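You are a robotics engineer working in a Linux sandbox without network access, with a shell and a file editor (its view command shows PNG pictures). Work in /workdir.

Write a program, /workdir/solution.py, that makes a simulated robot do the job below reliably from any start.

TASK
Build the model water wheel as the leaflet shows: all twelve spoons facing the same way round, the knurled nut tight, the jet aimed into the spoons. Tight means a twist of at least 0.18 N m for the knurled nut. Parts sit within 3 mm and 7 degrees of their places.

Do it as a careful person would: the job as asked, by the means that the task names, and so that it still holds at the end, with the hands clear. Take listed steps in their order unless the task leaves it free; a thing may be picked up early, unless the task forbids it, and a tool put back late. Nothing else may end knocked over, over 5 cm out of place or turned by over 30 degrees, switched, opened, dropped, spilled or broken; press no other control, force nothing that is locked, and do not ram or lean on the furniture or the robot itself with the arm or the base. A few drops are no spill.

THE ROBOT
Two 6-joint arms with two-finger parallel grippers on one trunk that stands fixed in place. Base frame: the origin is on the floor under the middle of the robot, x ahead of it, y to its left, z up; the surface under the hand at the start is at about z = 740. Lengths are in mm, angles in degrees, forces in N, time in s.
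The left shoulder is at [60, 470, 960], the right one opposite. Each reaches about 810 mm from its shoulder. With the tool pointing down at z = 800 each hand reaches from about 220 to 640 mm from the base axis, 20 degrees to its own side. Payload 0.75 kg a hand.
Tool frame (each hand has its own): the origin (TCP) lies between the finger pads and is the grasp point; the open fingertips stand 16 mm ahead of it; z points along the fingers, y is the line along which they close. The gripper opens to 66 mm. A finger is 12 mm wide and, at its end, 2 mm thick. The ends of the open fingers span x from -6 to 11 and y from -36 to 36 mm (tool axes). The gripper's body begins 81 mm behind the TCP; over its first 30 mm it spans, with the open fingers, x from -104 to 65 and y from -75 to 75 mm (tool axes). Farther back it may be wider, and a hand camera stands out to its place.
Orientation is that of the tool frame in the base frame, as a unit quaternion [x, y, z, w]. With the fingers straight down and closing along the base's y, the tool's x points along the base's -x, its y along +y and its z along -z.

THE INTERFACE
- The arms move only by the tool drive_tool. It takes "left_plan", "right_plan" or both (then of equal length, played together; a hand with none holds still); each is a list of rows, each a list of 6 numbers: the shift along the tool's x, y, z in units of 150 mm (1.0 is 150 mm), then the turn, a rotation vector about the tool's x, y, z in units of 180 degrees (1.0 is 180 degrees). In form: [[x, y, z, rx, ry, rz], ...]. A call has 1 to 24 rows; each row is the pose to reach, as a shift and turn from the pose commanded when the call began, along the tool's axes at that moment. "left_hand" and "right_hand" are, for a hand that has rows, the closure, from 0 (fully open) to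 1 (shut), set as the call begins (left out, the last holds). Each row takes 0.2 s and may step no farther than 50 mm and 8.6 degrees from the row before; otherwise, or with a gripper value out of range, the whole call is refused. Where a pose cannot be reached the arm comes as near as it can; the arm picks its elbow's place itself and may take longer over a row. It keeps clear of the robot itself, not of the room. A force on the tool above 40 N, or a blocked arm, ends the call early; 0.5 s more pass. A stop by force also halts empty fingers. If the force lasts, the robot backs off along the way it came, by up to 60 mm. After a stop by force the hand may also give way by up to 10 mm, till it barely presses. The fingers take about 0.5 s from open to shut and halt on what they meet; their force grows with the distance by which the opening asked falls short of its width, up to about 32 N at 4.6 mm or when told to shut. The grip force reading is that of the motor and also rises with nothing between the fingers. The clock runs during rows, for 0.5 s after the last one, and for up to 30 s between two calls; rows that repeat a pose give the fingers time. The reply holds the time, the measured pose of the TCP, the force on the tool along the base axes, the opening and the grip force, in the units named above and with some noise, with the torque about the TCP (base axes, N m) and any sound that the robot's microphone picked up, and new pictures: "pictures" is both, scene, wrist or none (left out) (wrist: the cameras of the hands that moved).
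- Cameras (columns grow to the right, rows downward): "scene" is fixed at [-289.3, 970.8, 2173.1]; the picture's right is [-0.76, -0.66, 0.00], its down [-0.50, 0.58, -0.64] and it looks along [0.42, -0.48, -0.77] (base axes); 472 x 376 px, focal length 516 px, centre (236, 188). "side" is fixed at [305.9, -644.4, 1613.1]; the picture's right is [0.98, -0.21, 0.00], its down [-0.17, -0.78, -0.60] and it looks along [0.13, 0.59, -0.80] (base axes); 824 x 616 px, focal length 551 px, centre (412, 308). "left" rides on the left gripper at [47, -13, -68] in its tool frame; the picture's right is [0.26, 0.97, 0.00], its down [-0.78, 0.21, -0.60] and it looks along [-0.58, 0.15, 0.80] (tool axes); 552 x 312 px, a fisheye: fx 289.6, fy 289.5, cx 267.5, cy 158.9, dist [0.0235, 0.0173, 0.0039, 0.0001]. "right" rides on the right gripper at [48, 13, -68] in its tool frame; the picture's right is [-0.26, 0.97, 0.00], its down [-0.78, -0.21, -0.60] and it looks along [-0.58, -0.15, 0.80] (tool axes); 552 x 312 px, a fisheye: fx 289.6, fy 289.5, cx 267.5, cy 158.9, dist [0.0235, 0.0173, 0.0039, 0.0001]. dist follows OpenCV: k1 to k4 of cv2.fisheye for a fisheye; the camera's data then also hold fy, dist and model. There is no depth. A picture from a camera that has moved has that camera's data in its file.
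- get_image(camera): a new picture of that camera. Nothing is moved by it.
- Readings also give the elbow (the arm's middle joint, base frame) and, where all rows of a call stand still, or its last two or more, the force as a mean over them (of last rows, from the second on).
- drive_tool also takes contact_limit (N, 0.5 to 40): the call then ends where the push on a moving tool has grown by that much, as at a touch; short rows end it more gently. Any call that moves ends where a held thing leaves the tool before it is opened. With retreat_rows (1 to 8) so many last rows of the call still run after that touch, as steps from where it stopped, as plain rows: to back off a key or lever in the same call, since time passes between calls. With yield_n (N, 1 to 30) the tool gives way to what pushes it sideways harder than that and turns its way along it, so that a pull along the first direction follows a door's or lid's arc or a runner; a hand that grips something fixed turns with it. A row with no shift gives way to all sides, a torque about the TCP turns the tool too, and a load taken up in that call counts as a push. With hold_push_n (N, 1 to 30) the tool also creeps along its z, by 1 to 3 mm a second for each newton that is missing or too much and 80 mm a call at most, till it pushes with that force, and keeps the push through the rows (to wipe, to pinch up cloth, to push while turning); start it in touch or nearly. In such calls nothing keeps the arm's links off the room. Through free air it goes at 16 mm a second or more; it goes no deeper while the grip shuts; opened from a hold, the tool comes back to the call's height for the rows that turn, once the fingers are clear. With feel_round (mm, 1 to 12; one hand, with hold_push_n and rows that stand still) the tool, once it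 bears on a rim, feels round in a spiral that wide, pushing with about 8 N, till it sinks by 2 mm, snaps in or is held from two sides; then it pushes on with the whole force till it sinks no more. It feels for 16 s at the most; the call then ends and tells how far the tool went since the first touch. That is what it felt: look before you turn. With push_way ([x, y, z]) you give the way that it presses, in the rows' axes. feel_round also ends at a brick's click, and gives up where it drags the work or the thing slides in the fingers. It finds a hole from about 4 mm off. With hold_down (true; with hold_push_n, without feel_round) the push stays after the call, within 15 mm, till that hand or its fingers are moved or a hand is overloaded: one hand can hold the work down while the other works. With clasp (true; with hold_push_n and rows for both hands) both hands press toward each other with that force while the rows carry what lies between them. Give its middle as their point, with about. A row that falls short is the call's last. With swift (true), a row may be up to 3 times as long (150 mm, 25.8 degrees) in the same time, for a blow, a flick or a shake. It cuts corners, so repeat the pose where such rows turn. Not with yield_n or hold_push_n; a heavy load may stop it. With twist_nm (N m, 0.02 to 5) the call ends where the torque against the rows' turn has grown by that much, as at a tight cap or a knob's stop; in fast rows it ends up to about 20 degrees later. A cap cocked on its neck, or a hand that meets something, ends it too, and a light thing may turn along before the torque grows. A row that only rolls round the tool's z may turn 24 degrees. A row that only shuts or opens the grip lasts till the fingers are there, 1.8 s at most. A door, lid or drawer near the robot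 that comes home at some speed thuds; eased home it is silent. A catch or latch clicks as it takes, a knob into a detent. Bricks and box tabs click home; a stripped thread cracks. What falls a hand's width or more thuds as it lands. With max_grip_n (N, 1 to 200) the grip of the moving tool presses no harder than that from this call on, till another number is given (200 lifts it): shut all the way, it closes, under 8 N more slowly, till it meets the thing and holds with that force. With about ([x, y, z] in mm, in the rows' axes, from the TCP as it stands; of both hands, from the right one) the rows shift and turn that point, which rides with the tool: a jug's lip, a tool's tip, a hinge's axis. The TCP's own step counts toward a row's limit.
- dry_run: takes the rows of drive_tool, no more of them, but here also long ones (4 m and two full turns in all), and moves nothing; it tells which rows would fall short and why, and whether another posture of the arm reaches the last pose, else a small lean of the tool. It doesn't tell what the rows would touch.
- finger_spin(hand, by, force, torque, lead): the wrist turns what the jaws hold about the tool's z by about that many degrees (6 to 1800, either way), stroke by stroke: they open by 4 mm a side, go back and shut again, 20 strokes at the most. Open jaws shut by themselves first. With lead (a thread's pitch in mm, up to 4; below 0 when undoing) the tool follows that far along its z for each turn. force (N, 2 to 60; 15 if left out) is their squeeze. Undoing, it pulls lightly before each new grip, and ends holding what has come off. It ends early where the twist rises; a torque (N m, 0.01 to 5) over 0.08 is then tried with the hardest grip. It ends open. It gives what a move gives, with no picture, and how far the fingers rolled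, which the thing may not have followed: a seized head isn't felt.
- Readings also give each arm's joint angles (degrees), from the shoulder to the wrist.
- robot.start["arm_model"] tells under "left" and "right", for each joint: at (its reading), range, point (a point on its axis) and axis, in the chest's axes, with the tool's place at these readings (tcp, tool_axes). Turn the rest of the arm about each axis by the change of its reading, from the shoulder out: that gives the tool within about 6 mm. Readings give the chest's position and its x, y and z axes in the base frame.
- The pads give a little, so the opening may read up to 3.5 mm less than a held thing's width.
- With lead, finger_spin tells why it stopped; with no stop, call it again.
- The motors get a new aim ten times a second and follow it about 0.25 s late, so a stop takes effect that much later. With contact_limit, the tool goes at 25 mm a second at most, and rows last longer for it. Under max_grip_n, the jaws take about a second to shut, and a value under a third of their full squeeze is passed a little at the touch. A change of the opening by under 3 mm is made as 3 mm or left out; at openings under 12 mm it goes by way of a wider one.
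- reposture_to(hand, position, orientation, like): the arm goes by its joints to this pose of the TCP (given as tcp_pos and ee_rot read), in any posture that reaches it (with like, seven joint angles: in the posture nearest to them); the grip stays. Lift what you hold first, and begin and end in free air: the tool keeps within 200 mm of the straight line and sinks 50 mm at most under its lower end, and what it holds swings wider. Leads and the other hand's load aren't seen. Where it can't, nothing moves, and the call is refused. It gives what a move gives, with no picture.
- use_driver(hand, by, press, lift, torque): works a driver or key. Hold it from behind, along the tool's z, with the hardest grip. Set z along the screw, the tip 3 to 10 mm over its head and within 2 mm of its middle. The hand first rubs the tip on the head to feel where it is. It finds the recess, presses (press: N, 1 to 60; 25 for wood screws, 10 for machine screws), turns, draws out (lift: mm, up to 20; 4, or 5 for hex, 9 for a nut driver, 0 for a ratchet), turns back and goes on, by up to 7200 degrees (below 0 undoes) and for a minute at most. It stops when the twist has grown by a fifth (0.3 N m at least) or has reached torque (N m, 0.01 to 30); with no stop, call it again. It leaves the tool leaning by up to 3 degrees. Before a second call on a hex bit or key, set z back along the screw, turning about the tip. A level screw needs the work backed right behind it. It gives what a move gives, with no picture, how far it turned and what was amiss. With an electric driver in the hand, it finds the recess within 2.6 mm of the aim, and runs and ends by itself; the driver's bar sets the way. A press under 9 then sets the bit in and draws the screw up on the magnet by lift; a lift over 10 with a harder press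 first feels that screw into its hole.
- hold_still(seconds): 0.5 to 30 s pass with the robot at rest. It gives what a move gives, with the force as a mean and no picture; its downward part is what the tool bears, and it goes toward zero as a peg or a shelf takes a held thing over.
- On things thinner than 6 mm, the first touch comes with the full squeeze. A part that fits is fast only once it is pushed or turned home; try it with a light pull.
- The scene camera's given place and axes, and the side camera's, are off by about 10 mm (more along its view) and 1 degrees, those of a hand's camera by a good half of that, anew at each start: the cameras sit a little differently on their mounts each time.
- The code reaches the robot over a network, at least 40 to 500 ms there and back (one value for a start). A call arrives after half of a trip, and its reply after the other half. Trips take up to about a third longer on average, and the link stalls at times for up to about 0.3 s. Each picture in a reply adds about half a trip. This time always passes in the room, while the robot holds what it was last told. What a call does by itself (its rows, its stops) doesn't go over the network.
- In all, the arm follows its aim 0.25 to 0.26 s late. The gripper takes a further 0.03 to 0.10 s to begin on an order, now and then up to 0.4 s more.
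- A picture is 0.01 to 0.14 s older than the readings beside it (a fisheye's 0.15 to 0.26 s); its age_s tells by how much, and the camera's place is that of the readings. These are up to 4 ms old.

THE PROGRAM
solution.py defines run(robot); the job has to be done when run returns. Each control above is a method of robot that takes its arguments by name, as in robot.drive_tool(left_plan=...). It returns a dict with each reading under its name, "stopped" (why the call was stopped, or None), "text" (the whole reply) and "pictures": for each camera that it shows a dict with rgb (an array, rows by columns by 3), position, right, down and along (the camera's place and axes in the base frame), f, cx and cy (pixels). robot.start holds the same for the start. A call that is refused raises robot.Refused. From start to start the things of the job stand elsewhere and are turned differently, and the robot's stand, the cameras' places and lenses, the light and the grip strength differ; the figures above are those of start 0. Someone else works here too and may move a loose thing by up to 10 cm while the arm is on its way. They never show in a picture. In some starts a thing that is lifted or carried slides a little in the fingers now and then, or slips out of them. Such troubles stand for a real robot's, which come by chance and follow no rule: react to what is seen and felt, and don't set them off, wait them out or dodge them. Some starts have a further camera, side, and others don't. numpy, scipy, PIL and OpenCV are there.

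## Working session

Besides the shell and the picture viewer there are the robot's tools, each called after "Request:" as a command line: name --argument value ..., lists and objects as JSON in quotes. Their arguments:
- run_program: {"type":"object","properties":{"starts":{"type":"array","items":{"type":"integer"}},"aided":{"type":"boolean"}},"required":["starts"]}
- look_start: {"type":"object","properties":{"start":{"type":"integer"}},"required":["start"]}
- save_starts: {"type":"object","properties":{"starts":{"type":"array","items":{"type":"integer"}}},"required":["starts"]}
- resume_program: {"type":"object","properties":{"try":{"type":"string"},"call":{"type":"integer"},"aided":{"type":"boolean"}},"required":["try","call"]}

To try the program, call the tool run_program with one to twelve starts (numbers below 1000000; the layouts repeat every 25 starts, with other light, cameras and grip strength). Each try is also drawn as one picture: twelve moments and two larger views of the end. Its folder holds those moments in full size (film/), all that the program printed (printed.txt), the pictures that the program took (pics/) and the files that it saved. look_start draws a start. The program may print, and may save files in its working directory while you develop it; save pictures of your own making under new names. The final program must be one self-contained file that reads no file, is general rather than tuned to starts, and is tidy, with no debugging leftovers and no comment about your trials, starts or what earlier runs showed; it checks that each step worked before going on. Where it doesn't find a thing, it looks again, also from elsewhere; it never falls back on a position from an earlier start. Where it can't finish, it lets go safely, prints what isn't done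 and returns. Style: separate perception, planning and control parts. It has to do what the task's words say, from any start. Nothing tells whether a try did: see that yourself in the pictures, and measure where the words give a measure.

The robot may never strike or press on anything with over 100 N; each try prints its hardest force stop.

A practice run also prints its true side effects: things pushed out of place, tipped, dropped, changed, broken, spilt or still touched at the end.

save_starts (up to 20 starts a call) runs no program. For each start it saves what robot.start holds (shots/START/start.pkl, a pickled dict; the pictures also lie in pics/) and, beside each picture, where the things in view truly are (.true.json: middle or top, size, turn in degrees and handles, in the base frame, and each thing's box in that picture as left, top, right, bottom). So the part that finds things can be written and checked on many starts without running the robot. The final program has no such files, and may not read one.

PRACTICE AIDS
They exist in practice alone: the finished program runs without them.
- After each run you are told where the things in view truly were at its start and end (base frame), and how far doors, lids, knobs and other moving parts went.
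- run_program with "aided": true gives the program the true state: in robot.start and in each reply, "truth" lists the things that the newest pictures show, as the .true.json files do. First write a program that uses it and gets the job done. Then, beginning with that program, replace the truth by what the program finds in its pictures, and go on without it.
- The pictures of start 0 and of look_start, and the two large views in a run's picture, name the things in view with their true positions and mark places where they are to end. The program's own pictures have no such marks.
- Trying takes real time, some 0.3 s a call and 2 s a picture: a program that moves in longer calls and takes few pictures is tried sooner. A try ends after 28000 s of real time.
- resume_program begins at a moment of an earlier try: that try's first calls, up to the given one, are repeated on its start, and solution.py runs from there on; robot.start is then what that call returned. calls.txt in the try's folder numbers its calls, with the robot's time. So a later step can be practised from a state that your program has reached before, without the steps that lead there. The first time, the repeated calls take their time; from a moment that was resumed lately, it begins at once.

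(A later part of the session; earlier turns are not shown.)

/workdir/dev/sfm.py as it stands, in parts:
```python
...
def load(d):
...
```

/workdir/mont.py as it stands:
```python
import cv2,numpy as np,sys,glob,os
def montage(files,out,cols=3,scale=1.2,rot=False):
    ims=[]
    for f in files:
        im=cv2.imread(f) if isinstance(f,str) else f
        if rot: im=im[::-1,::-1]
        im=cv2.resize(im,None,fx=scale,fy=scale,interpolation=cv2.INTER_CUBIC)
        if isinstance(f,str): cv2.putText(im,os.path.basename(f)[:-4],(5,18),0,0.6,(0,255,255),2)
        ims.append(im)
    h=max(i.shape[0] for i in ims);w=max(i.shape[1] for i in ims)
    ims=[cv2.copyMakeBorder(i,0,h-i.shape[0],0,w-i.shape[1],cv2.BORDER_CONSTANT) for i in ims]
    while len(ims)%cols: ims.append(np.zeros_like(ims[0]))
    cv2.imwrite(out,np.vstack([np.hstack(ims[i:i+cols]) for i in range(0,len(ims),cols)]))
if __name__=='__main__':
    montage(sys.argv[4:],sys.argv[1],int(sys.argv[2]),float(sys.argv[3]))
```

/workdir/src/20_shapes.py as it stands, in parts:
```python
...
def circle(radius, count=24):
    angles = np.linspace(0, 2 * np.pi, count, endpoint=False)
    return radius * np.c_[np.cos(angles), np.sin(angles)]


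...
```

```bash
cd /workdir; cat dev/dims.py; cat dev/dims.json; cat dev/probe3.py
```

```text
import sys; sys.path[:0]=['/workdir/dev','/workdir']
import pickle,time,json
for f in('10_base','20_shapes','40_view'): exec(open(f'/workdir/src/{f}.py').read())
from mont import montage
np.set_printoptions(suppress=True,linewidth=200,precision=2)
def m_rack(L=300,W=260,h=10,bl=44,bw=18,bh=6,x1=30,x0=-100,pl=8,pw=4,py=6,px=-3,ph=14):
    s=[block(L,W,0,h,spacing=5)]
    for x in(x0,x1):
        for y in range(-100,101,40):
            s+=[block(bl,bw,h,h+bh,x,y,3)]+[block(pl,pw,h+bh,h+ph,x+px,y+k*py,3) for k in(-1,1)]
    return Shape(s,1.5)
def m_tray(L=300,W=260,h=10,hx=20,hy=-90,ho=40,hi=18,hh=20,ax=-40,ay=-30,ar=10,ah=6,bx=-110,by=-35,br=4.5,bh=6,cx=100,cy=-90,cr=6.5,ch=8):
    return Shape([block(L,W,0,h,spacing=5),prism([rectangle(ho,ho,hx,hy),rectangle(hi,hi,hx,hy)],h,h+hh)]+
      [tube(0,r,h,h+z).placed(shift(x,y,0)) for x,y,r,z in((ax,ay,ar,ah),(bx,by,br,bh),(cx,cy,cr,ch))],1.5)
def m_stand(L=240,W=260,h=16,r0=28,z0=22,r1=20,z1=30,ra=5,top=106,rt=3,zt=103,sx=-98,sy=108,so=36,si=17.5,sh=40):
    return Shape([block(L,W,0,h,spacing=5),lathe([(0,h),(r0,h),(r0,z0),(r1,z1),(0,z1)]),lathe([(0,z1),(ra,z1),(ra,zt),(rt,top),(0,top)]),
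       prism([rectangle(so,so,sx,sy),rectangle(si,si,sx,sy)],h,sh)],1.5)
def m_hub(R=73.5,f=4,rd=53,zd=20,nw=3.7,tw=7.5,r0=37,r1=45,rc=11,zc=32,rt=11,zt=46,sq=16,top=69,bore=5.6):
    loop=[]
    for k in range(12):
        a=np.degrees(np.arcsin(nw/rd)); rim=np.sqrt(rd*rd-nw*nw)
        pts=[(rim,-nw),(r1,-nw),(r1,-tw),(r0,-tw),(r0,tw),(r1,tw),(r1,nw),(rim,nw)]+[(rd*np.cos(t),rd*np.sin(t)) for t in np.radians(np.linspace(a,30-a,5)[1:-1])]
        loop+=list(np.array(pts)@rz(30*k)[:2,:2].T)
    return Shape([tube(bore,R,0,f,3.5),prism([loop],f,zd,3.5),tube(bore,rc,zd,zc),tube(bore,rt,zc,zt),prism([rectangle(sq,sq),circle(bore,18)],zt,top)])
def m_cover(R=50,f=4,rb=20,top=16,bore=12):
    return Shape([lathe([(bore,0),(R,0),(R,f),(rb,f),(rb,top),(bore,top)])])
def m_washer(R=18.5,h=8,bore=5.6): return Shape([tube(bore,R,-h/2,h/2,2)])
def m_nut(R=20,h=14,bore=11): return Shape([tube(bore,R,-h/2,h/2,2)])
def m_pulley(R=28,h=20,g=5,rg=22,sq=17):
    return Shape([prism([circle(R,60),rectangle(sq,sq)],k*h/2-(k>0)*g,k*h/2+(k<0)*g) for k in(-1,1)]+[prism([circle(rg,48),rectangle(sq,sq)],g-h/2,h/2-g)])
def m_nozzle(a=24,b=24,h=28,p=16,pl=18,z=14,c0=8.5,c1=4,cl=21,s=6,sl=14):
    return Shape([block(a,b,0,h,spacing=2),block(p,p,-pl,0,spacing=2),lathe([(0,0),(c0,0),(c1,cl),(0,cl)],2).placed(shift(a/2,0,z)@ry(90)),tube(0,s,0,sl,2).placed(shift(-a/2,0,z)@ry(-90))])
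def m_spoon(rl=7,rw=13,H=16,t=6,sl=44,bx=60,a=16.5,c=14,dp=8,y0=2,wall=2,ch=1.5):
    ang=np.radians(np.linspace(0,90,8))
    prof=[(np.sin(u)*c,-np.cos(u)*dp) for u in ang]+[(np.sin(u)*(c-wall),-np.cos(u)*(dp-wall)) for u in ang[::-1]]
    bowl=lathe(prof,2).placed(shift(bx,-y0,0)@np.diag([a/c,1,1,1])@rx(90))
    return Shape([block(rl,rw,-H/2,H/2,rl/2,spacing=2),block(sl-rl,t,-H/2,H/2,(sl+rl)/2,spacing=2),bowl],0.75)
import inspect,os
MODELS={k[2:]:v for k,v in list(globals().items()) if k.startswith('m_')}
DIMS={k:{n:float(p.default) for n,p in inspect.signature(f).parameters.items()} for k,f in MODELS.items()}
if os.path.exists('/workdir/dev/dims.json'):
    for k,d in json.load(open('/workdir/dev/dims.json')).items(): DIMS[k].update({n:v for n,v in d.items() if n in DIMS[k]})
def make(k): return MODELS[k](**DIMS[k])
def P4(p,R): T=shift(p);T[:3,:3]=R;return T
def loadviews(d):
    out=[]
    for v in pickle.load(open(d+'/sfm.pkl','rb')):
        w=View(v['c'],P4(v['p0'],v['R0'])); w.free=v['mask'].copy(); w.free[[0,1,-2,-1]]=0; w.free[:,[0,1,-2,-1]]=0
        w.side=v['side'];w.q=v['q'];w.read=w.pose.copy();w.tool=P4(*v['tool']);w.cmd=v['cmd'];w.sfm=P4(v['p'],v['R']); out.append(w)
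    return out
def overlay(v,things,scale=2,others=()):
    im=cv2.resize((255*(v.rgb[...,::-1]/255.)**0.8).astype(np.uint8),None,fx=scale,fy=scale,interpolation=cv2.INTER_CUBIC)
    for t in things:
        for p in trace_edges(v,t,others).pixels: cv2.circle(im,tuple(np.round(((p+0.5)*scale-0.5)*16).astype(int)),10,(255,255,0),-1,cv2.LINE_AA,4)
    return im
def closeup(v,things,P,half,size=400,others=(),draw=True):
    z=unit(P-v.place); x=unit(np.cross(z,[0.05,0,1])); y=np.cross(z,x); g=np.linspace(-half,half,size)
    m=v.pixels(P+g[None,:,None]*x+g[:,None,None]*y).astype(np.float32)
    im=(255*(cv2.remap(v.rgb,m,None,cv2.INTER_LANCZOS4)[...,::-1]/255.)**0.75).astype(np.uint8)
    for t in things if draw else ():
        d=trace_edges(v,t,others).points-v.place; d=d*(np.linalg.norm(P-v.place)/(d@z))[:,None]
        for p in (np.c_[d@x,d@y]+half)/(2*half)*(size-1): cv2.circle(im,tuple(np.round(p*16).astype(int)),12,(255,255,0),-1,cv2.LINE_AA,4)
    return im
def best_views(V,P,n):
    o=[v for v in V if 30<v.pixels(P)[0]<520 and 20<v.pixels(P)[1]<290 and v.shows(v.pixels(P)[None])[0]]
    return sorted(o,key=lambda v:np.linalg.norm(v.place-P))[:n]
{"rack": {"L": 298.35730530371256, "W": 258.6906056122819, "h": 10.0, "bl": 43.16894161412044, "bw": 18.16038895339177, "bh": 5.621883567695714, "x1": 26.637593911534335, "x0": -103.40138174613999, "pl": 9.75733788716097, "pw": 4.379599076289174, "py": 5.872079068673803, "px": -3.532106886932916, "ph": 12.454290467011246}, "tray": {"L": 299.6866884875987, "W": 259.94166528650675, "h": 10.0, "hx": 22.267051977421495, "hy": -88.1146125646463, "ho": 40.26201589888743, "hi": 18.62419992980926, "hh": 20.042398495819377, "ax": -44.992740562953166, "ay": -29.879297591381544, "ar": 10.408666574430564, "ah": 8.17812129608679, "bx":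 -115.26976647026808, "by": -37.797973613157524, "br": 4.931064272022543, "bh": 6.515514601577495, "cx": 105.34713564129173, "cy": -92.0126893691308, "cr": 6.96136088693722, "ch": 8.125194826580453}, "stand": {"L": 240.0, "W": 260.0, "h": 19.27333531824777, "r0": 29.677209737760393, "z0": 20.02765583866303, "r1": 21.952004969479454, "z1": 33.15295926068716, "ra": 5.899171170955053, "top": 106.0, "rt": 3.221966401634102, "zt": 100.61356666790778, "sx": -93.30319924067744, "sy": 104.39920260573813, "so": 39.37723052465584, "si": 18.797972295761614, "sh": 39.02733121866736}, "hub": {"R": 76.30126965000046, "f": 5.777522828346205, "rd": 52.05035789288551, "zd": 21.834745645071, "nw": 3.363336308986113, "tw": 6.282156303080918, "r0": 34.90712775206992, "r1": 42.544041849763126, "rc": 11.794666828135892, "zc": 37.428557522197806, "rt": 11.78933570347847, "zt": 52.05348041488863, "sq": 16.498734397417238, "top": 69.0, "bore": 5.992512541145629}, "cover": {"R": 52.150800501139756, "f": 3.773982854953124, "rb": 23.780583552140897, "top": 16.0, "bore": 11.965431011049056}, "washer": {"R": 19.97964202760956, "h": 6.25979704102044, "bore": 6.185737413036585}, "nut": {"R": 22.4139947666356, "h": 10.813418727165082, "bore": 12.05712730617032}, "pulley": {"R": 27.040295145530177, "h": 17.56833946570899, "g": 0.013984375450499981, "rg": 11.07739363613195, "sq": 17.352322613251715}, "nozzle": {"a": 24.089751779423164, "b": 25.22900359366812, "h": 28.769000957020264, "p": 18.248253054856313, "pl": 15.979343152730149, "z": 15.589748267732054, "c0": 11.974439337116754, "c1": 3.727130359814229, "cl": 22.339216766310646, "s": 5.720934933389022, "sl": 13.13406713017422}, "spoon": {"rl": 6.958203126551134, "rw": 11.973368570060341, "H": 13.708981034019223, "t": 6.189040261169982, "sl": 43.3595681334924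, "bx": 59.497725577732254, "a": 15.827225013916822, "c": 13.641981414632568, "dp": 10.275227067293388, "y0": 3.5498788828074064, "wall": 0.03728273807731868, "ch": 1.5}}import sys,pickle,time; sys.path.insert(0,'/workdir/dev')
from kin import *
from an2 import grav
def band(side,q):
    t=grav(side,q)
    return np.array([0,.22+.175*t[1],.12*t[2]-.1,.8*t[3],.6*t[4],0]),np.array([.16,.45+.095*t[1],.3+.05*t[2],.14,.26,.18])
def read(side,r): return ik(side,*pose(side,r))
def run(robot):
    log=[];out=[];rng=np.random.default_rng(0)
    L,A=Arm(robot,'left',log),Arm(robot,'right',log)
    L.jump([330,430,1000],Rdown(0))
    p0=np.array([420,-60,920.]);R=Rdown(30,33,170)
    r=A.jump(p0,R)
    for mode in range(6):
      for i in range(26):
        q=read('right',r); size=[20,5,1.5,.5][i%4] if i<24 else 0
        p=p0+rng.normal(size=3)*20 if size==20 else pose('right',r)[0]+rng.normal(size=3)*size
        goal=ik('right',p,R if size==20 else pose('right',r)[1]); s,f=band('right',goal); d=np.tanh((goal-q)/0.02)
        hold,relax=[(1,0),(3,0),(1,1),(2,1),(4,1),(2,1)][mode]
        n=max(1,int(np.linalg.norm(p-pose('right',r)[0])/12))
        rows=[q+(goal-q)*(k+1)/n-s+f*d for k in range(n)]+[goal-s+f*d]*hold+[goal-s]*relax
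        if mode==5 and size: rows=rows[:-3]+[goal-s+f*a for a in(1.3,1.3,-1.2,-1.2,1.1,1.1,-1.05,-1.05,1,1,-.95,-.95,.9,.9,-.8,-.8,0)]
        if size==0: rows=[goal-s]*10
        r=A.path([fk('right',x) for x in rows]); out.append((mode,size,q,goal,read('right',r),s,f,r['clock']))
    pickle.dump(out,open('steps.pkl','wb'))
    G=np.array([380,0,950.])
    A.jump(G+[0,-60,0],Rdown(55,40,170)); L.jump(G+[0,60,0],Rdown(-55,40,170))
    for y in(30,20,12,8,5):
        r=A.go(G+[0,-y,0],A.R); print(y,r['stopped'],r['text'][:90].replace('\n',' '),r['right_tcp_pos'],r['right_contact_force'])
        r=L.go(G+[0,y,0],L.R,pics='wrist'); print(y,r['stopped'],r['left_tcp_pos'],r['left_contact_force'])
    print(r['text'])
```

```bash
cd /workdir; cat dev/kin.py dev/collect.py dev/an8.py dev/an9.py dev/an4.py dev/ba.py mont.py
```

```text
import numpy as np
from scipy.spatial.transform import Rotation as Rot
def rx(a):
    c,s=np.cos(np.radians(a)),np.sin(np.radians(a)); return np.array([[1,0,0],[0,c,-s],[0,s,c]])
def ry(a):
    c,s=np.cos(np.radians(a)),np.sin(np.radians(a)); return np.array([[c,0,s],[0,1,0],[-s,0,c]])
def rz(a):
    c,s=np.cos(np.radians(a)),np.sin(np.radians(a)); return np.array([[c,-s,0],[s,c,0],[0,0,1]])
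SH={'left':np.array([60,470,960.]),'right':np.array([60,-470,960.])}
L1=np.hypot(300,60);B=np.degrees(np.arctan2(60,300));L2=300.;L3=199.8
LO=np.array([-175,-104,2,-175,-105,-175.]);HI=np.array([175,70,178,175,126,175.])
def fk(side,q):
    R=rz(q[0])@ry(q[1]); p=SH[side]+R@[60,0,300]
    R=R@ry(q[2]); p=p+R@[0,0,L2]
    R=R@rz(q[3])@ry(q[4])@rz(q[5])
    return p+R[:,2]*L3,R
def ik(side,p,R,flip=False):
    w=np.asarray(p)-R[:,2]*L3-SH[side]
    q1=np.degrees(np.arctan2(w[1],w[0])); r=np.hypot(w[0],w[1]); d=np.hypot(r,w[2])
    c=(d*d-L1*L1-L2*L2)/(2*L1*L2)
    if abs(c)>1: return None
    e=np.arccos(c); a=np.arctan2(r,w[2])-np.arctan2(L2*np.sin(e),L1+L2*c)
    q2=np.degrees(a)-B; q3=np.degrees(e)+B
    M=(rz(q1)@ry(q2+q3)).T@R
    s=-1 if flip else 1
    q5=s*np.degrees(np.arccos(np.clip(M[2,2],-1,1)))
    q4=np.degrees(np.arctan2(s*M[1,2],s*M[0,2])); q6=np.degrees(np.arctan2(s*M[2,1],-s*M[2,0]))
    return np.array([q1,q2,q3,q4,q5,q6])
def joints(side,r):
    q=np.array(r[side+'_joint angles'])[[0,1,3,4,5,6]]
    return q*([-1,1,1,-1,1,-1] if side=='left' else 1)
def pose(side,r):
    return np.array(r[side+'_tcp_pos']),Rot.from_quat(r[side+'_ee_rot']).as_matrix()
def Rdown(yaw,lean=0.0,roll=0.0):
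    return rz(yaw)@ry(180-lean)@rz(roll)
def ok(q,m=3): return q is not None and np.all(q>LO+m) and np.all(q<HI-m)
class Arm:
    def __init__(s,robot,side,log):
        s.r=robot;s.side=side;s.log=log
        s.p,s.R=pose(side,robot.start)
    def jump(s,p,R):
        q=ik(s.side,p,R); sg=-1 if s.side=='left' else 1
        like=[float(v) for v in (sg*q[0],q[1],0,q[2],sg*q[3],q[4],sg*q[5])]
        r=s.r.reposture_to(hand=s.side,position=[float(v) for v in p],orientation=[float(v) for v in Rot.from_matrix(R).as_quat()],like=like)
        s.p,s.R=np.array(p,float),R
        s.log.append(dict(side=s.side,p=s.p,R=s.R,r=r,kind='jump'))
        return r
    def path(s,poses,pics='none',**kw):
        while poses:
            ch,poses=poses[:24],poses[24:]
            rows=[list(s.R.T@(q-s.p)/150)+list(Rot.from_matrix(s.R.T@Q).as_rotvec()/np.pi) for q,Q in ch]
            r=s.r.drive_tool(**{s.side+'_plan':[[float(x) for x in w] for w in rows]},pictures=pics if not poses else 'none',**kw)
            s.p,s.R=ch[-1]
            s.log.append(dict(side=s.side,p=s.p,R=s.R,r=r,kind='drive',n=len(ch)))
        return r
    def go(s,p,R,step=40,astep=7,hold=0,**kw):
        p=np.array(p,float)
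        assert ok(ik(s.side,p,R),1),(p,ik(s.side,p,R))
        d=np.linalg.norm(p-s.p); rv=Rot.from_matrix(s.R.T@R).as_rotvec()
        n=max(1,int(np.ceil(max(d/step,np.degrees(np.linalg.norm(rv))/astep))))
        poses=[(s.p+(p-s.p)*(i+1)/n, s.R@Rot.from_rotvec(rv*(i+1)/n).as_matrix()) for i in range(n)]
        return s.path(poses+[poses[-1]]*hold,**kw)
    def goq(s,q1,hold=0,**kw):
        q0=ik(s.side,s.p,s.R); n=1
        while True:
            poses=[fk(s.side,q0+(q1-q0)*i/n) for i in range(n+1)]
            if all(np.linalg.norm(a[0]-b[0])<40 and Rot.from_matrix(a[1].T@b[1]).magnitude()<np.radians(8) for a,b in zip(poses,poses[1:])): break
            n+=1
        return s.path(poses[1:]+[poses[-1]]*hold,**kw)
import sys,pickle,time; sys.path.insert(0,'/workdir/dev')
from kin import *
HP=np.array([[x,y,16] for x in(-6,11) for y in(-36,36)]+[[x,y,z] for x in(-104,0,65) for y in(-75,75) for z in(-81,-130)]+[[0,y,-30] for y in(-60,60)],float)
def clear(p,R,T,m=15):
    P=p+HP@R.T
    st=T['wheel stand']; hub=T['wooden hub']
    lim=np.full(len(P),782.)
    lim[np.hypot(*(P[:,:2]-st[:2]).T)<90]=846
    lim[np.hypot(*(P[:,:2]-hub[:2]).T)<80]=np.maximum(820,lim[np.hypot(*(P[:,:2]-hub[:2]).T)<80])
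    lim[P[:,0]<200]=900
    lim[(P[:,0]>st[0]+110+0.3*(P[:,2]-740))&(np.abs(P[:,1]-st[1]+30)<330)]=1100
    return np.all(P[:,2]>lim+m)
def safe_go(A,p,R,T,**kw):
    q0=ik(A.side,A.p,A.R); q1=ik(A.side,p,R)
    def free(a,b): return all(clear(*fk(A.side,a+(b-a)*t),T,8) for t in np.linspace(0,1,30)[1:])
    if free(q0,q1): return A.goq(q1,**kw)
    def up(p,R):
        for h in(100,70,40):
            for back in (0,40,80):
                q=ik(A.side,p+[-back,0,h],R)
                if ok(q): return q
    a,b=up(A.p,A.R),up(p,R)
    if a is None or b is None or not(free(q0,a) and free(a,b) and free(b,q1)): return None
    A.goq(a);A.goq(b);return A.goq(q1,**kw)
def views(A,T,target,dist,n,rng,roll=None):
    sg=1 if A.side=='right' else -1
    c=np.array([47.5,13*sg,-68]); a=np.array([-0.45,-0.11*sg,0.886])
    out=[]
    for _ in range(6000):
        d=np.array(target)-SH[A.side]; head=np.degrees(np.arctan2(d[1],d[0]))
        R=Rdown(head+rng.uniform(-70,70),rng.uniform(-20,50),rng.uniform(-180,180) if roll is None else roll(rng))
        p=np.array(target)-R@(c+a*rng.uniform(*dist))
        q=ik(A.side,p,R)
        if ok(q,6) and q[2]>35 and abs(q[4])>20 and abs(q[3])<100 and (R@a)[2]<-0.45 and clear(p,R,T,22): out.append((q[5],p,R))
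        if len(out)==n: break
    out.sort(key=lambda v:v[0],reverse=bool(ik(A.side,A.p,A.R)[5]>0))
    for _,p,R in out:
        if safe_go(A,p,R,T,hold=2,pics='wrist') is None: print('skip')
def run(robot):
    log=[]; rng=np.random.default_rng(1); t0=time.time()
    T={t['name']:np.array(t['centre']) for t in robot.start['truth']}
    sp=[np.array(t['centre']) for t in robot.start['truth'] if 'spoon' in t['name']]
    L,Rr=Arm(robot,'left',log),Arm(robot,'right',log)
    L.jump([330,430,1000],Rdown(0)); Rr.jump([350,-300,1000],Rdown(20))
    hub=T['wooden hub'];st=T['wheel stand']
    views(Rr,T,hub,(120,170),12,rng)
    views(Rr,T,hub+[-70,-150,-20],(130,200),10,rng)
    views(Rr,T,hub+[-130,-170,-20],(130,200),6,rng)
    views(Rr,T,hub+[30,-160,-20],(120,170),8,rng)
    views(Rr,T,T['cover plate'],(120,200),6,rng)
    views(Rr,T,hub+[-60,-40,-20],(230,330),8,rng)
    views(Rr,T,st,(150,280),12,rng)
    safe_go(Rr,np.array([330,-430,1000.]),Rdown(0),T)
    views(L,T,st,(150,280),10,rng)
    views(L,T,st+[-95,105,-15],(120,170),6,rng)
    views(L,T,np.mean(sp,0),(200,330),12,rng)
    for s in sp[:12:2]: views(L,T,s,(115,170),5,rng)
    safe_go(L,np.array([330,430,1000.]),Rdown(0),T)
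    print('time',time.time()-t0,len(log))
    pickle.dump(log,open('log.pkl','wb'))
# full calibration from BA poses -> finger shape fit
from ba import *
import kin
exec(open('/workdir/src/35_robot.py').read())
from scipy.optimize import least_squares
def m_fingers(z0=16,a0=-2,b0=8,c0=0.01,t0=1,a1=-20,b1=18.5,c1=5,d1=24):
    f=loft([(z0,a0,b0,c0,c0+abs(t0)),(-36,a1,b1,c1,d1)],2.0); return Shape([f.placed(p) for p in finger_poses(66)],0.5)
MODELS['fingers']=m_fingers; DIMS['fingers']={n:float(p.default) for n,p in inspect.signature(m_fingers).parameters.items()}
SD=np.r_[0.8,0.8,0.8,2,2,1.5,4,4,4,.4,.4,.05,3,3,3,.6,.6,.6]
def irls(res):
    x=np.zeros(18); r=res(x); J=np.array([(res(x+d*1e-3)-r)/1e-3 for d in np.eye(18)]).T; w=np.ones(len(r))
    for i in range(12):
        x=x-np.linalg.lstsq(J*w[:,None],r*w,rcond=None)[0]; r=res(x); w[:-18]=np.repeat(1/np.sqrt(1+(r[:-18].reshape(-1,6)**2).sum(1)/8),6)
    return namedtuple('o','x fun')(x,r)
scenes=[]
for s in(0,5,12):
    V,W=load_scene(s)
    for side in(RIGHT,LEFT):
        U=[v for v in V if v.side==side]
        M=[inverse(v.tool)@v.read for v in U]; mount=M[0]@nudge(np.mean([step_between(M[0],m) for m in M],0))
        for src in('cam','tool'):
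            Q=[solve_joints(side,v.tool if src=='tool' else v.read@inverse(mount)) for v in U]; F=[weight_torques(side,q)*[0,0,-.04,-.2,-.28,0] for q in Q]
            def res(x): 
                B=turn_about(SHOULDERS[side],nudge(x[6:12])); e=mount@nudge(x[12:])
                return np.r_[np.concatenate([step_between(B@tool_pose(side,q+x[:6]+f)@e@shift(0,0,150),v.pose@shift(0,0,150))/[.4,.4,.4,.12,.12,.12] for q,f,v in zip(Q,F,U)]),x/SD]
            o=irls(res); r=o.fun[:-18].reshape(-1,6)*[.4,.4,.4,.12,.12,.12]
            print(s,side,src,'mad',1.48*np.median(np.abs(r),0))
        print('    ',o.x)
        c=pickle.load(open(f'/workdir/runs/005_start{s}/sfm.pkl','rb')); c=[v['c'] for v in c if v['side']==side][0]
        v=View({**c,'rgb':np.mean([v.rgb for v in U],0).astype(np.uint8)},mount@nudge(o.x[12:])); v.free[[0,1,-2,-1]]=0; v.free[:,[0,1,-2,-1]]=0
        v.prior=v.pose; v.sd=None
        t=Thing(make('fingers'),np.eye(4),np.array([.3,.3,.3,.02,.02,.6]));t.kind='fingers';t.prior=t.pose; scenes.append(([v],[t]))
bundle(scenes,{'fingers':list(DIMS['fingers'])},[8,6,5,4,3,2,2,1.5,1.5],dsd=2)
for V,W in scenes: print(step_of(W[0].pose))
for V,W in scenes: V[0].rgb=(255*(V[0].rgb/255.)**.7).astype(np.uint8)
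montage([overlay(V[0],W,1.5) for V,W in scenes[:4]],'/workdir/v/a.png',2,1)
from ba import *
S={k:make(k) for k in('spoon','washer','nut','pulley','nozzle')}
P={0:dict(washer=(407,-337),nut=(400,-438),pulley=(660,-355),nozzle=(575,-372)),5:dict(washer=(397,-487),nut=(335,-422),pulley=(585,-425),nozzle=(498,-495)),12:dict(washer=(280,-318),nut=(325,-388),pulley=(650,-350),nozzle=(463,-440))}
def sc(B,t,W): return np.mean([(support(v,trace_edges(v,t,W,200),1.0)-.35).sum() for v in B if len(trace_edges(v,t,W,200).ids)] or [0])
def settle(kind,c,rots,V,W):
    B=[v for v in best_views(V,c,40) if np.linalg.norm(v.place-c)>150][:5]; res=[]
    for v in B: v.sd=None
    for R in rots:
        t=Thing(S[kind],shift(c)@R@shift(-S[kind].centre),np.array([8,8,8,15,15,15.])); align(B,[t],[8,5,3],(),120); res.append((sc(B,t,()),t))
    res=[t for _,t in sorted(res,key=lambda x:-x[0])[:4]]
    for t in res: align(B,[t],[3,2,1.5],W,200)
    t=max(res,key=lambda t:sc(B,t,W)); t.kind=kind; return t
for s in(0,5,12):
    V,W=load_scene(s); W=W[:5]; n=0; new=[]
    for k,xy in P[s].items():
        rots={'pulley':[rz(a) for a in(0,22,45,67)],'nozzle':[rz(a)@r for a in range(0,360,30) for r in(rx(90),rx(-90),rx(0),rx(180),ry(60),ry(-60))]}.get(k,[rz(0),rx(15),ry(15),rx(-15),ry(-15)])
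        t=settle(k,np.array([*xy,756.]),rots,V,W); t.name=k; new.append(t)
    T={tuple(t['centre']):t for f in('side','scene','left') if os.path.exists(p:=f'/workdir/shots/{s}/pics/000_{f}.true.json') for t in json.load(open(p))['things'] if 'spoon' in t['name']}
    for c,x in T.items():
        t=settle('spoon',np.array(c),[rz(x['yaw']+a)@rx(r) for a in(0,180) for r in(0,90,180,270)],V,W); t.name=f'spoon{n}';n+=1; new.append(t)
        print(s,t.name,c,x['yaw'],x['tilt'],x['size'],apply(t.pose,S['spoon'].centre),heading(t.pose[:3,0]).round(),t.pose[2,:3])
    save_scene(s,V,W+new)
from dims import *
S={k:make(k) for k in('rack','tray','stand','hub','cover')}
def world(s):
    T={t['name']:t for t in json.load(open(f'/workdir/shots/{s}/pics/000_side.true.json'))['things']}
    f=lambda n,z:shift(*T[n]['centre'][:2],z)@rz(T[n]['yaw']+90)
    rack={0:shift(500,310,740),12:shift(400,310,740),5:shift(353,305,740)@rz(9)@shift(78,-20,0)}[s]
    return dict(rack=Thing(S['rack'],rack),tray=Thing(S['tray'],f('wooden hub',740)@shift(-70,-50,0)),stand=Thing(S['stand'],f('wheel stand',740)),hub=Thing(S['hub'],f('wooden hub',750)),cover=Thing(S['cover'],f('cover plate',750)))
def score(v,W):
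    s=[support(v,trace_edges(v,t,W,400),1.5) for t in W if len(trace_edges(v,t,W,400).ids)]
    return np.concatenate(s).mean() if s else 0
def coarse(v,W):
    tr=[trace_edges(v,t,W,200) for t in W]; P=np.concatenate([t.points for t in tr]); st=np.concatenate([t.steps for t in tr])
    if len(P)<20: return []
    c=[]; base=v.pose
    for r in(-3,0,3):
        v.pose=base@rz(r); px=v.pixels(P); g=np.stack(np.meshgrid(*[np.arange(-45,46,3)]*2),-1).reshape(-1,2)
        s=edge_strength(v,px[None]+g[:,None],st[None],3.0)*v.shows(px[None]+g[:,None]); s=(s/(s+0.04)).mean(1).reshape(31,31)
        for i in np.flatnonzero(s==ndimage.maximum_filter(s,5)): c.append((s.flat[i],v.pose@nudge([0,0,0,np.degrees(g[i,1]/290),-np.degrees(g[i,0]/290),0])))
    v.pose=base
    return [p for _,p in sorted(c,key=lambda x:-x[0])[:4]]
if __name__=='__main__':
  for s in map(int,sys.argv[1:]):
    V=loadviews(f'/workdir/runs/005_start{s}'); Wd=world(s); W=list(Wd.values())
    for v in V:
        res=[]
        for p in coarse(v,W)+[v.sfm]:
            v.pose=p; v.sd=np.array([10,10,10,3,3,3.]); align([v],W,[8,6,4,3,2],W,250); res.append((score(v,W),v.pose))
        v.score,v.pose=max(res,key=lambda x:x[0]); v.tensors={}
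    print(np.array([v.score for v in V]))
    pickle.dump(([(v.pose,v.score) for v in V],{k:t.pose for k,t in Wd.items()}),open(f'/workdir/runs/005_start{s}/fit.pkl','wb'))
    if s==0: montage([overlay(v,W,1.2,W) for v in V[::8]],'/workdir/v/a.png',3,1)
from dims import *
import scipy.sparse as sp, scipy.sparse.linalg as spl
def dshape(k,names):
    base=make(k); out=[]
    for n in names:
        for d in(1e-2,-1e-2,2e-3,-2e-3):
            s=MODELS[k](**{**DIMS[k],n:DIMS[k][n]+d})
            if s.points.shape==base.points.shape and np.abs(s.points-base.points).max()<0.1: out.append((s.points-base.points)/d);break
        else: out.append(np.zeros_like(base.points)); print('no slope',k,n)
    return base,np.array(out).reshape(len(names),len(base.points),3)
def bundle(scenes,free,spreads,most=900,dsd=1.5,maxd=1e9):
    """scenes: list of (views, things); things have .kind, .sd, .prior ; views have .sd,.prior"""
    for spread in spreads:
        S={};slot={};n=0
        for k in {t.kind for _,W in scenes for t in W}:
            S[k]=dshape(k,free.get(k,[])); slot[k]=np.arange(n,n+len(free.get(k,[]))); n+=len(slot[k])
        st=[np.full(n,1/dsd**2)];gone=[np.zeros(n)];mov=[]
        for V,W in scenes:
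            for t in W: t.shape=S[t.kind][0]
            for m in V+W:
                if m.sd is not None: slot[id(m)]=np.arange(n,n+6);n+=6;st.append(1/np.square(m.sd));gone.append(step_between(m.prior,m.pose));mov.append(m)
        st=np.concatenate(st);gone=np.concatenate(gone);M=[]
        for V,W in scenes:
            for v in V:
                for t in W:
                    if np.linalg.norm(t.place-v.place)>maxd or getattr(t,'only',None) and v not in t.only: continue
                    if not v.shows(v.pixels(apply(t.pose,t.shape.points[::25]))).any(): continue
                    tr=trace_edges(v,t,[o for o in W if o.kind in('hub','stand','cover','rack') ],most)
                    if len(tr.ids)<6: continue
                    m=match_edges(v,tr,2.5*spread+1,0.8 if spread<2.5 else 2.0)
                    cols=[slot[t.kind]];J=[np.einsum('kni,ni->nk',S[t.kind][1][:,tr.ids],tr.across@t.pose[:3,:3])]
                    for it,sg in((v,-1),(t,1)):
                        if it.sd is not None: cols.append(slot[id(it)]);J.append(sg*m.slopes@adjoint(it.pose))
                    M.append((m,np.concatenate(cols),np.hstack(J),t,v))
                v.tensors={}
        step=np.zeros(n)
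        for nar in(1,.85,.7,.6):
            A=np.diag(st);b=-st*gone
            for m,c,J,t,v in M:
                g,tr=weigh(m,J@step[c],spread*nar);w=J.T*tr/(4+spread**2);A[np.ix_(c,c)]+=w@J;b[c]+=w@g
            step=np.linalg.solve(A,b)
        for m in mov: m.pose=m.pose@nudge(step[slot[id(m)]])
        for k in S:
            for nme,i in zip(free.get(k,[]),slot[k]): DIMS[k][nme]+=step[i]
        q={}
        for m,c,J,t,v in M: q.setdefault(t.kind,[]).append(weigh(m,J@step[c],0.7)[1])
        print(spread,{k:round(float(np.concatenate(x).mean()),3) for k,x in q.items()},flush=True)
    for V,W in scenes:
        for t in W: t.shape=make(t.kind)
    for k in free: print(k,{n:round(float(x),2) for n,x in DIMS[k].items()})
def save_dims(): json.dump({k:{n:float(x) for n,x in d.items()} for k,d in DIMS.items()},open('/workdir/dev/dims.json','w'))
def load_scene(s):
    V=loadviews(f'/workdir/runs/005_start{s}'); P,W=pickle.load(open(f'/workdir/runs/005_start{s}/fit.pkl','rb'))
    for v,(p,sc) in zip(V,P): v.pose=p;v.score=sc;v.prior=v.read;v.sd=np.array([15,15,15,5,5,5.])
    T=[];S={}
    for k,p in W.items():
        kind=k.rstrip('0123456789'); 
        if kind not in S: S[kind]=make(kind)
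        t=Thing(S[kind],p);t.kind=kind;t.name=k;t.prior=p;T.append(t)
    return V,T
def save_scene(s,V,W): pickle.dump(([(v.pose,v.score) for v in V],{t.name:t.pose for t in W}),open(f'/workdir/runs/005_start{s}/fit.pkl','wb'))
import cv2,numpy as np,sys,glob,os
def montage(files,out,cols=3,scale=1.2,rot=False):
    ims=[]
    for f in files:
        im=cv2.imread(f) if isinstance(f,str) else f
        if rot: im=im[::-1,::-1]
        im=cv2.resize(im,None,fx=scale,fy=scale,interpolation=cv2.INTER_CUBIC)
        if isinstance(f,str): cv2.putText(im,os.path.basename(f)[:-4],(5,18),0,0.6,(0,255,255),2)
        ims.append(im)
    h=max(i.shape[0] for i in ims);w=max(i.shape[1] for i in ims)
    ims=[cv2.copyMakeBorder(i,0,h-i.shape[0],0,w-i.shape[1],cv2.BORDER_CONSTANT) for i in ims]
    while len(ims)%cols: ims.append(np.zeros_like(ims[0]))
    cv2.imwrite(out,np.vstack([np.hstack(ims[i:i+cols]) for i in range(0,len(ims),cols)]))
if __name__=='__main__':
    montage(sys.argv[4:],sys.argv[1],int(sys.argv[2]),float(sys.argv[3]))
```

View /workdir/start0/pics/000_side.png

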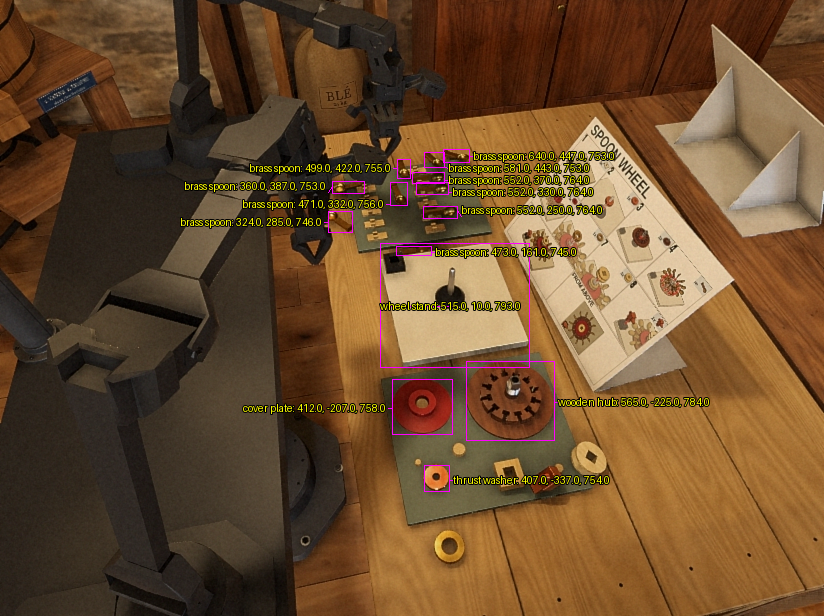

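View /workdir/start0/pics/000_scene.png

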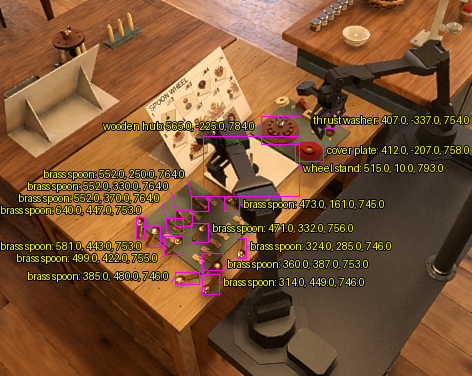

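```bash
cd /workdir; ls runs/006_start4/pics | grep png | head -40 | tr '\n' ' '; python3 - <<'E'
import json,glob,numpy as np
S=[];O={}
for s in range(25):
    T={}
    for f in glob.glob(f'shots/{s}/pics/*.true.json'):
        for t in json.load(open(f))['things']: T[(t['name'],tuple(t['centre']))]=t
    for (n,c),t in T.items(): O.setdefault(n,[]).append(c)
    print(s,sum('spoon' in n for n,c in T),sum('spoon' in n and abs(c[2]-763.7)<1.2 for n,c in T),end=' | ')
for n,c in O.items(): c=np.array(c); print('\n',n,c.min(0),c.max(0),end='')
c=np.array(O['brass spoon']); d=np.hypot(c[:,0]-60,c[:,1]-470); print('\n',np.percentile(d,[0,2,10,50,90,98,100]))
H,_,_=np.histogram2d(c[:,0],c[:,1],[np.arange(150,751,50),np.arange(-50,601,50)]); print(H.astype(int))
E
```

```text
000_left.png 000_right.png 000_scene.png 000_side.png 003_right.png 005_right.png 006_right.png 007_right.png 009_right.png 018_left.png 021_left.png 025_left.png 027_left.png 031_left.png 034_left.png 039_left.png 042_left.png 043_right.png 045_right.png 046_right.png 047_right.png 049_right.png 050_right.png 0 12 3 | 1 12 4 | 2 12 7 | 3 12 6 | 4 12 4 | 5 12 3 | 6 12 7 | 7 12 7 | 8 12 9 | 9 12 7 | 10 12 2 | 11 12 6 | 12 12 7 | 13 12 8 | 14 12 4 | 15 12 6 | 16 12 3 | 17 12 4 | 18 12 6 | 19 12 4 | 20 12 4 | 21 12 5 | 22 12 6 | 23 12 5 | 24 12 6 | 
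 wheel stand [ 409. -116.  793.] [525.  19. 793.]
 brass spoon [231.  66. 745.] [640. 493. 764.]
 thrust washer [ 239. -542.  744.] [ 517. -249.  754.]
 wooden hub [ 468. -345.  784.] [ 570. -225.  784.]
 cover plate [ 315. -430.  756.] [ 417. -207.  758.]
 [173.11845656 235.22247741 287.95637776 414.36020913 523.96646037
 562.31891154 617.4026239 ]
[[ 0  0  0  0  0  0  0  0  0  0  0  0  0]
 [ 0  0  0  0  0  2  1  2  0  1  1  0  0]
 [ 0  0  0  2  4  0  4  3  4  3  1  0  0]
 [ 0  0  2  2  5 10  8  9  5  6  3  0  0]
 [ 0  0  1  2  7  9  7  8 12  6  2  0  0]
 [ 0  0  0  7  7  8 10  9  6  4  3  0  0]
 [ 0  0  0  1  5  5  3  5  5  9  3  0  0]
 [ 0  0  0  2  3 11  7  5  8  5  2  0  0]
 [ 0  0  0  1  1  5  7  5  5  4  2  0  0]
 [ 0  0  0  0  0  0  0  0  3  2  0  0  0]
 [ 0  0  0  0  0  0  0  0  0  0  0  0  0]
 [ 0  0  0  0  0  0  0  0  0  0  0  0  0]]
```

```bash
cd /workdir; python3 mont.py v/a.png 3 0.95 runs/006_start4/pics/{018,021,025,027,031,034,039,042}_left.png runs/006_start4/pics/003_right.png
```

```text
(no output)
```

View /workdir/v/a.png

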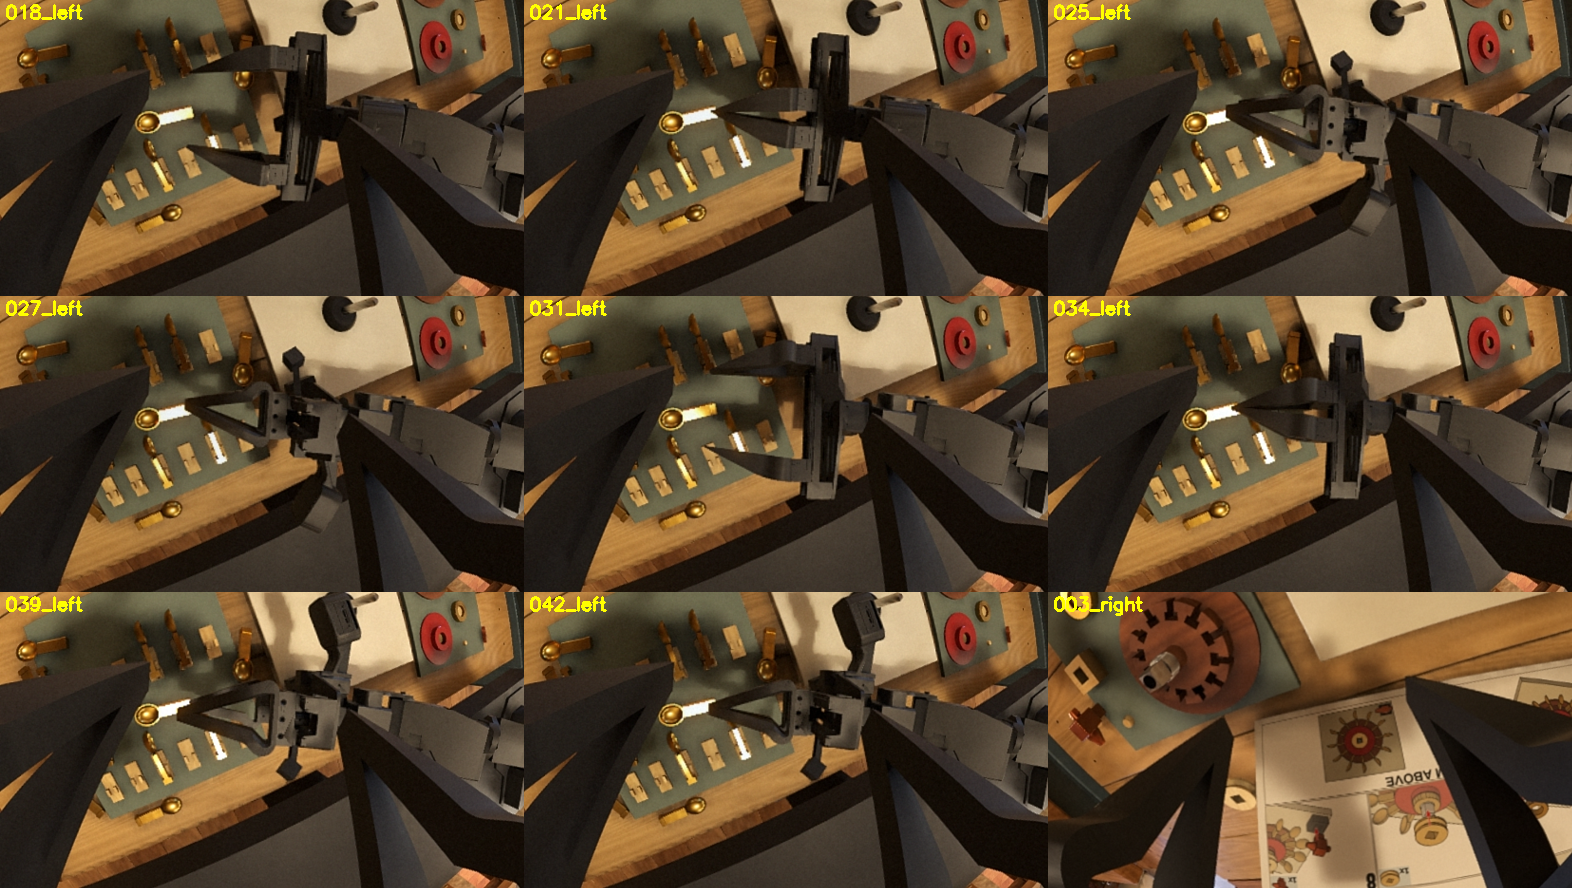

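```bash
cd /workdir/dev; export OMP_NUM_THREADS=1 OPENBLAS_NUM_THREADS=1; cat > an12.py <<'E'
from dims import *
ims=[]
for s in(0,5,12):
    st=pickle.load(open(f'/workdir/shots/{s}/start.pkl','rb'))
    for cam in('side','scene'):
        c=st['pictures'].get(cam)
        if c is None: continue
        im=c['rgb'][...,::-1].copy(); im=(255*(im/255.)**.6).astype(np.uint8); k=1 if cam=='side' else 1.64
        im=cv2.resize(im,None,fx=k,fy=k)
        R=np.array([c['right'],c['down'],c['along']])
        for z,x,col in((833,170,(0,255,255)),(833,130,(255,255,0)),(740,230,(255,0,255))):
            for y in range(-700,701,50):
                l=R@(np.array([x,y,z])-c['position'])
                cv2.circle(im,(int(k*(c['cx']+c['f']*l[0]/l[2])),int(k*(c['cy']+c['f']*l[1]/l[2]))),2,col,-1)
        if s!=12: ims.append(im)
montage(ims,'/workdir/v/a.png',2,0.8)
E
python3 an12.py
```

```text
(no output)
```

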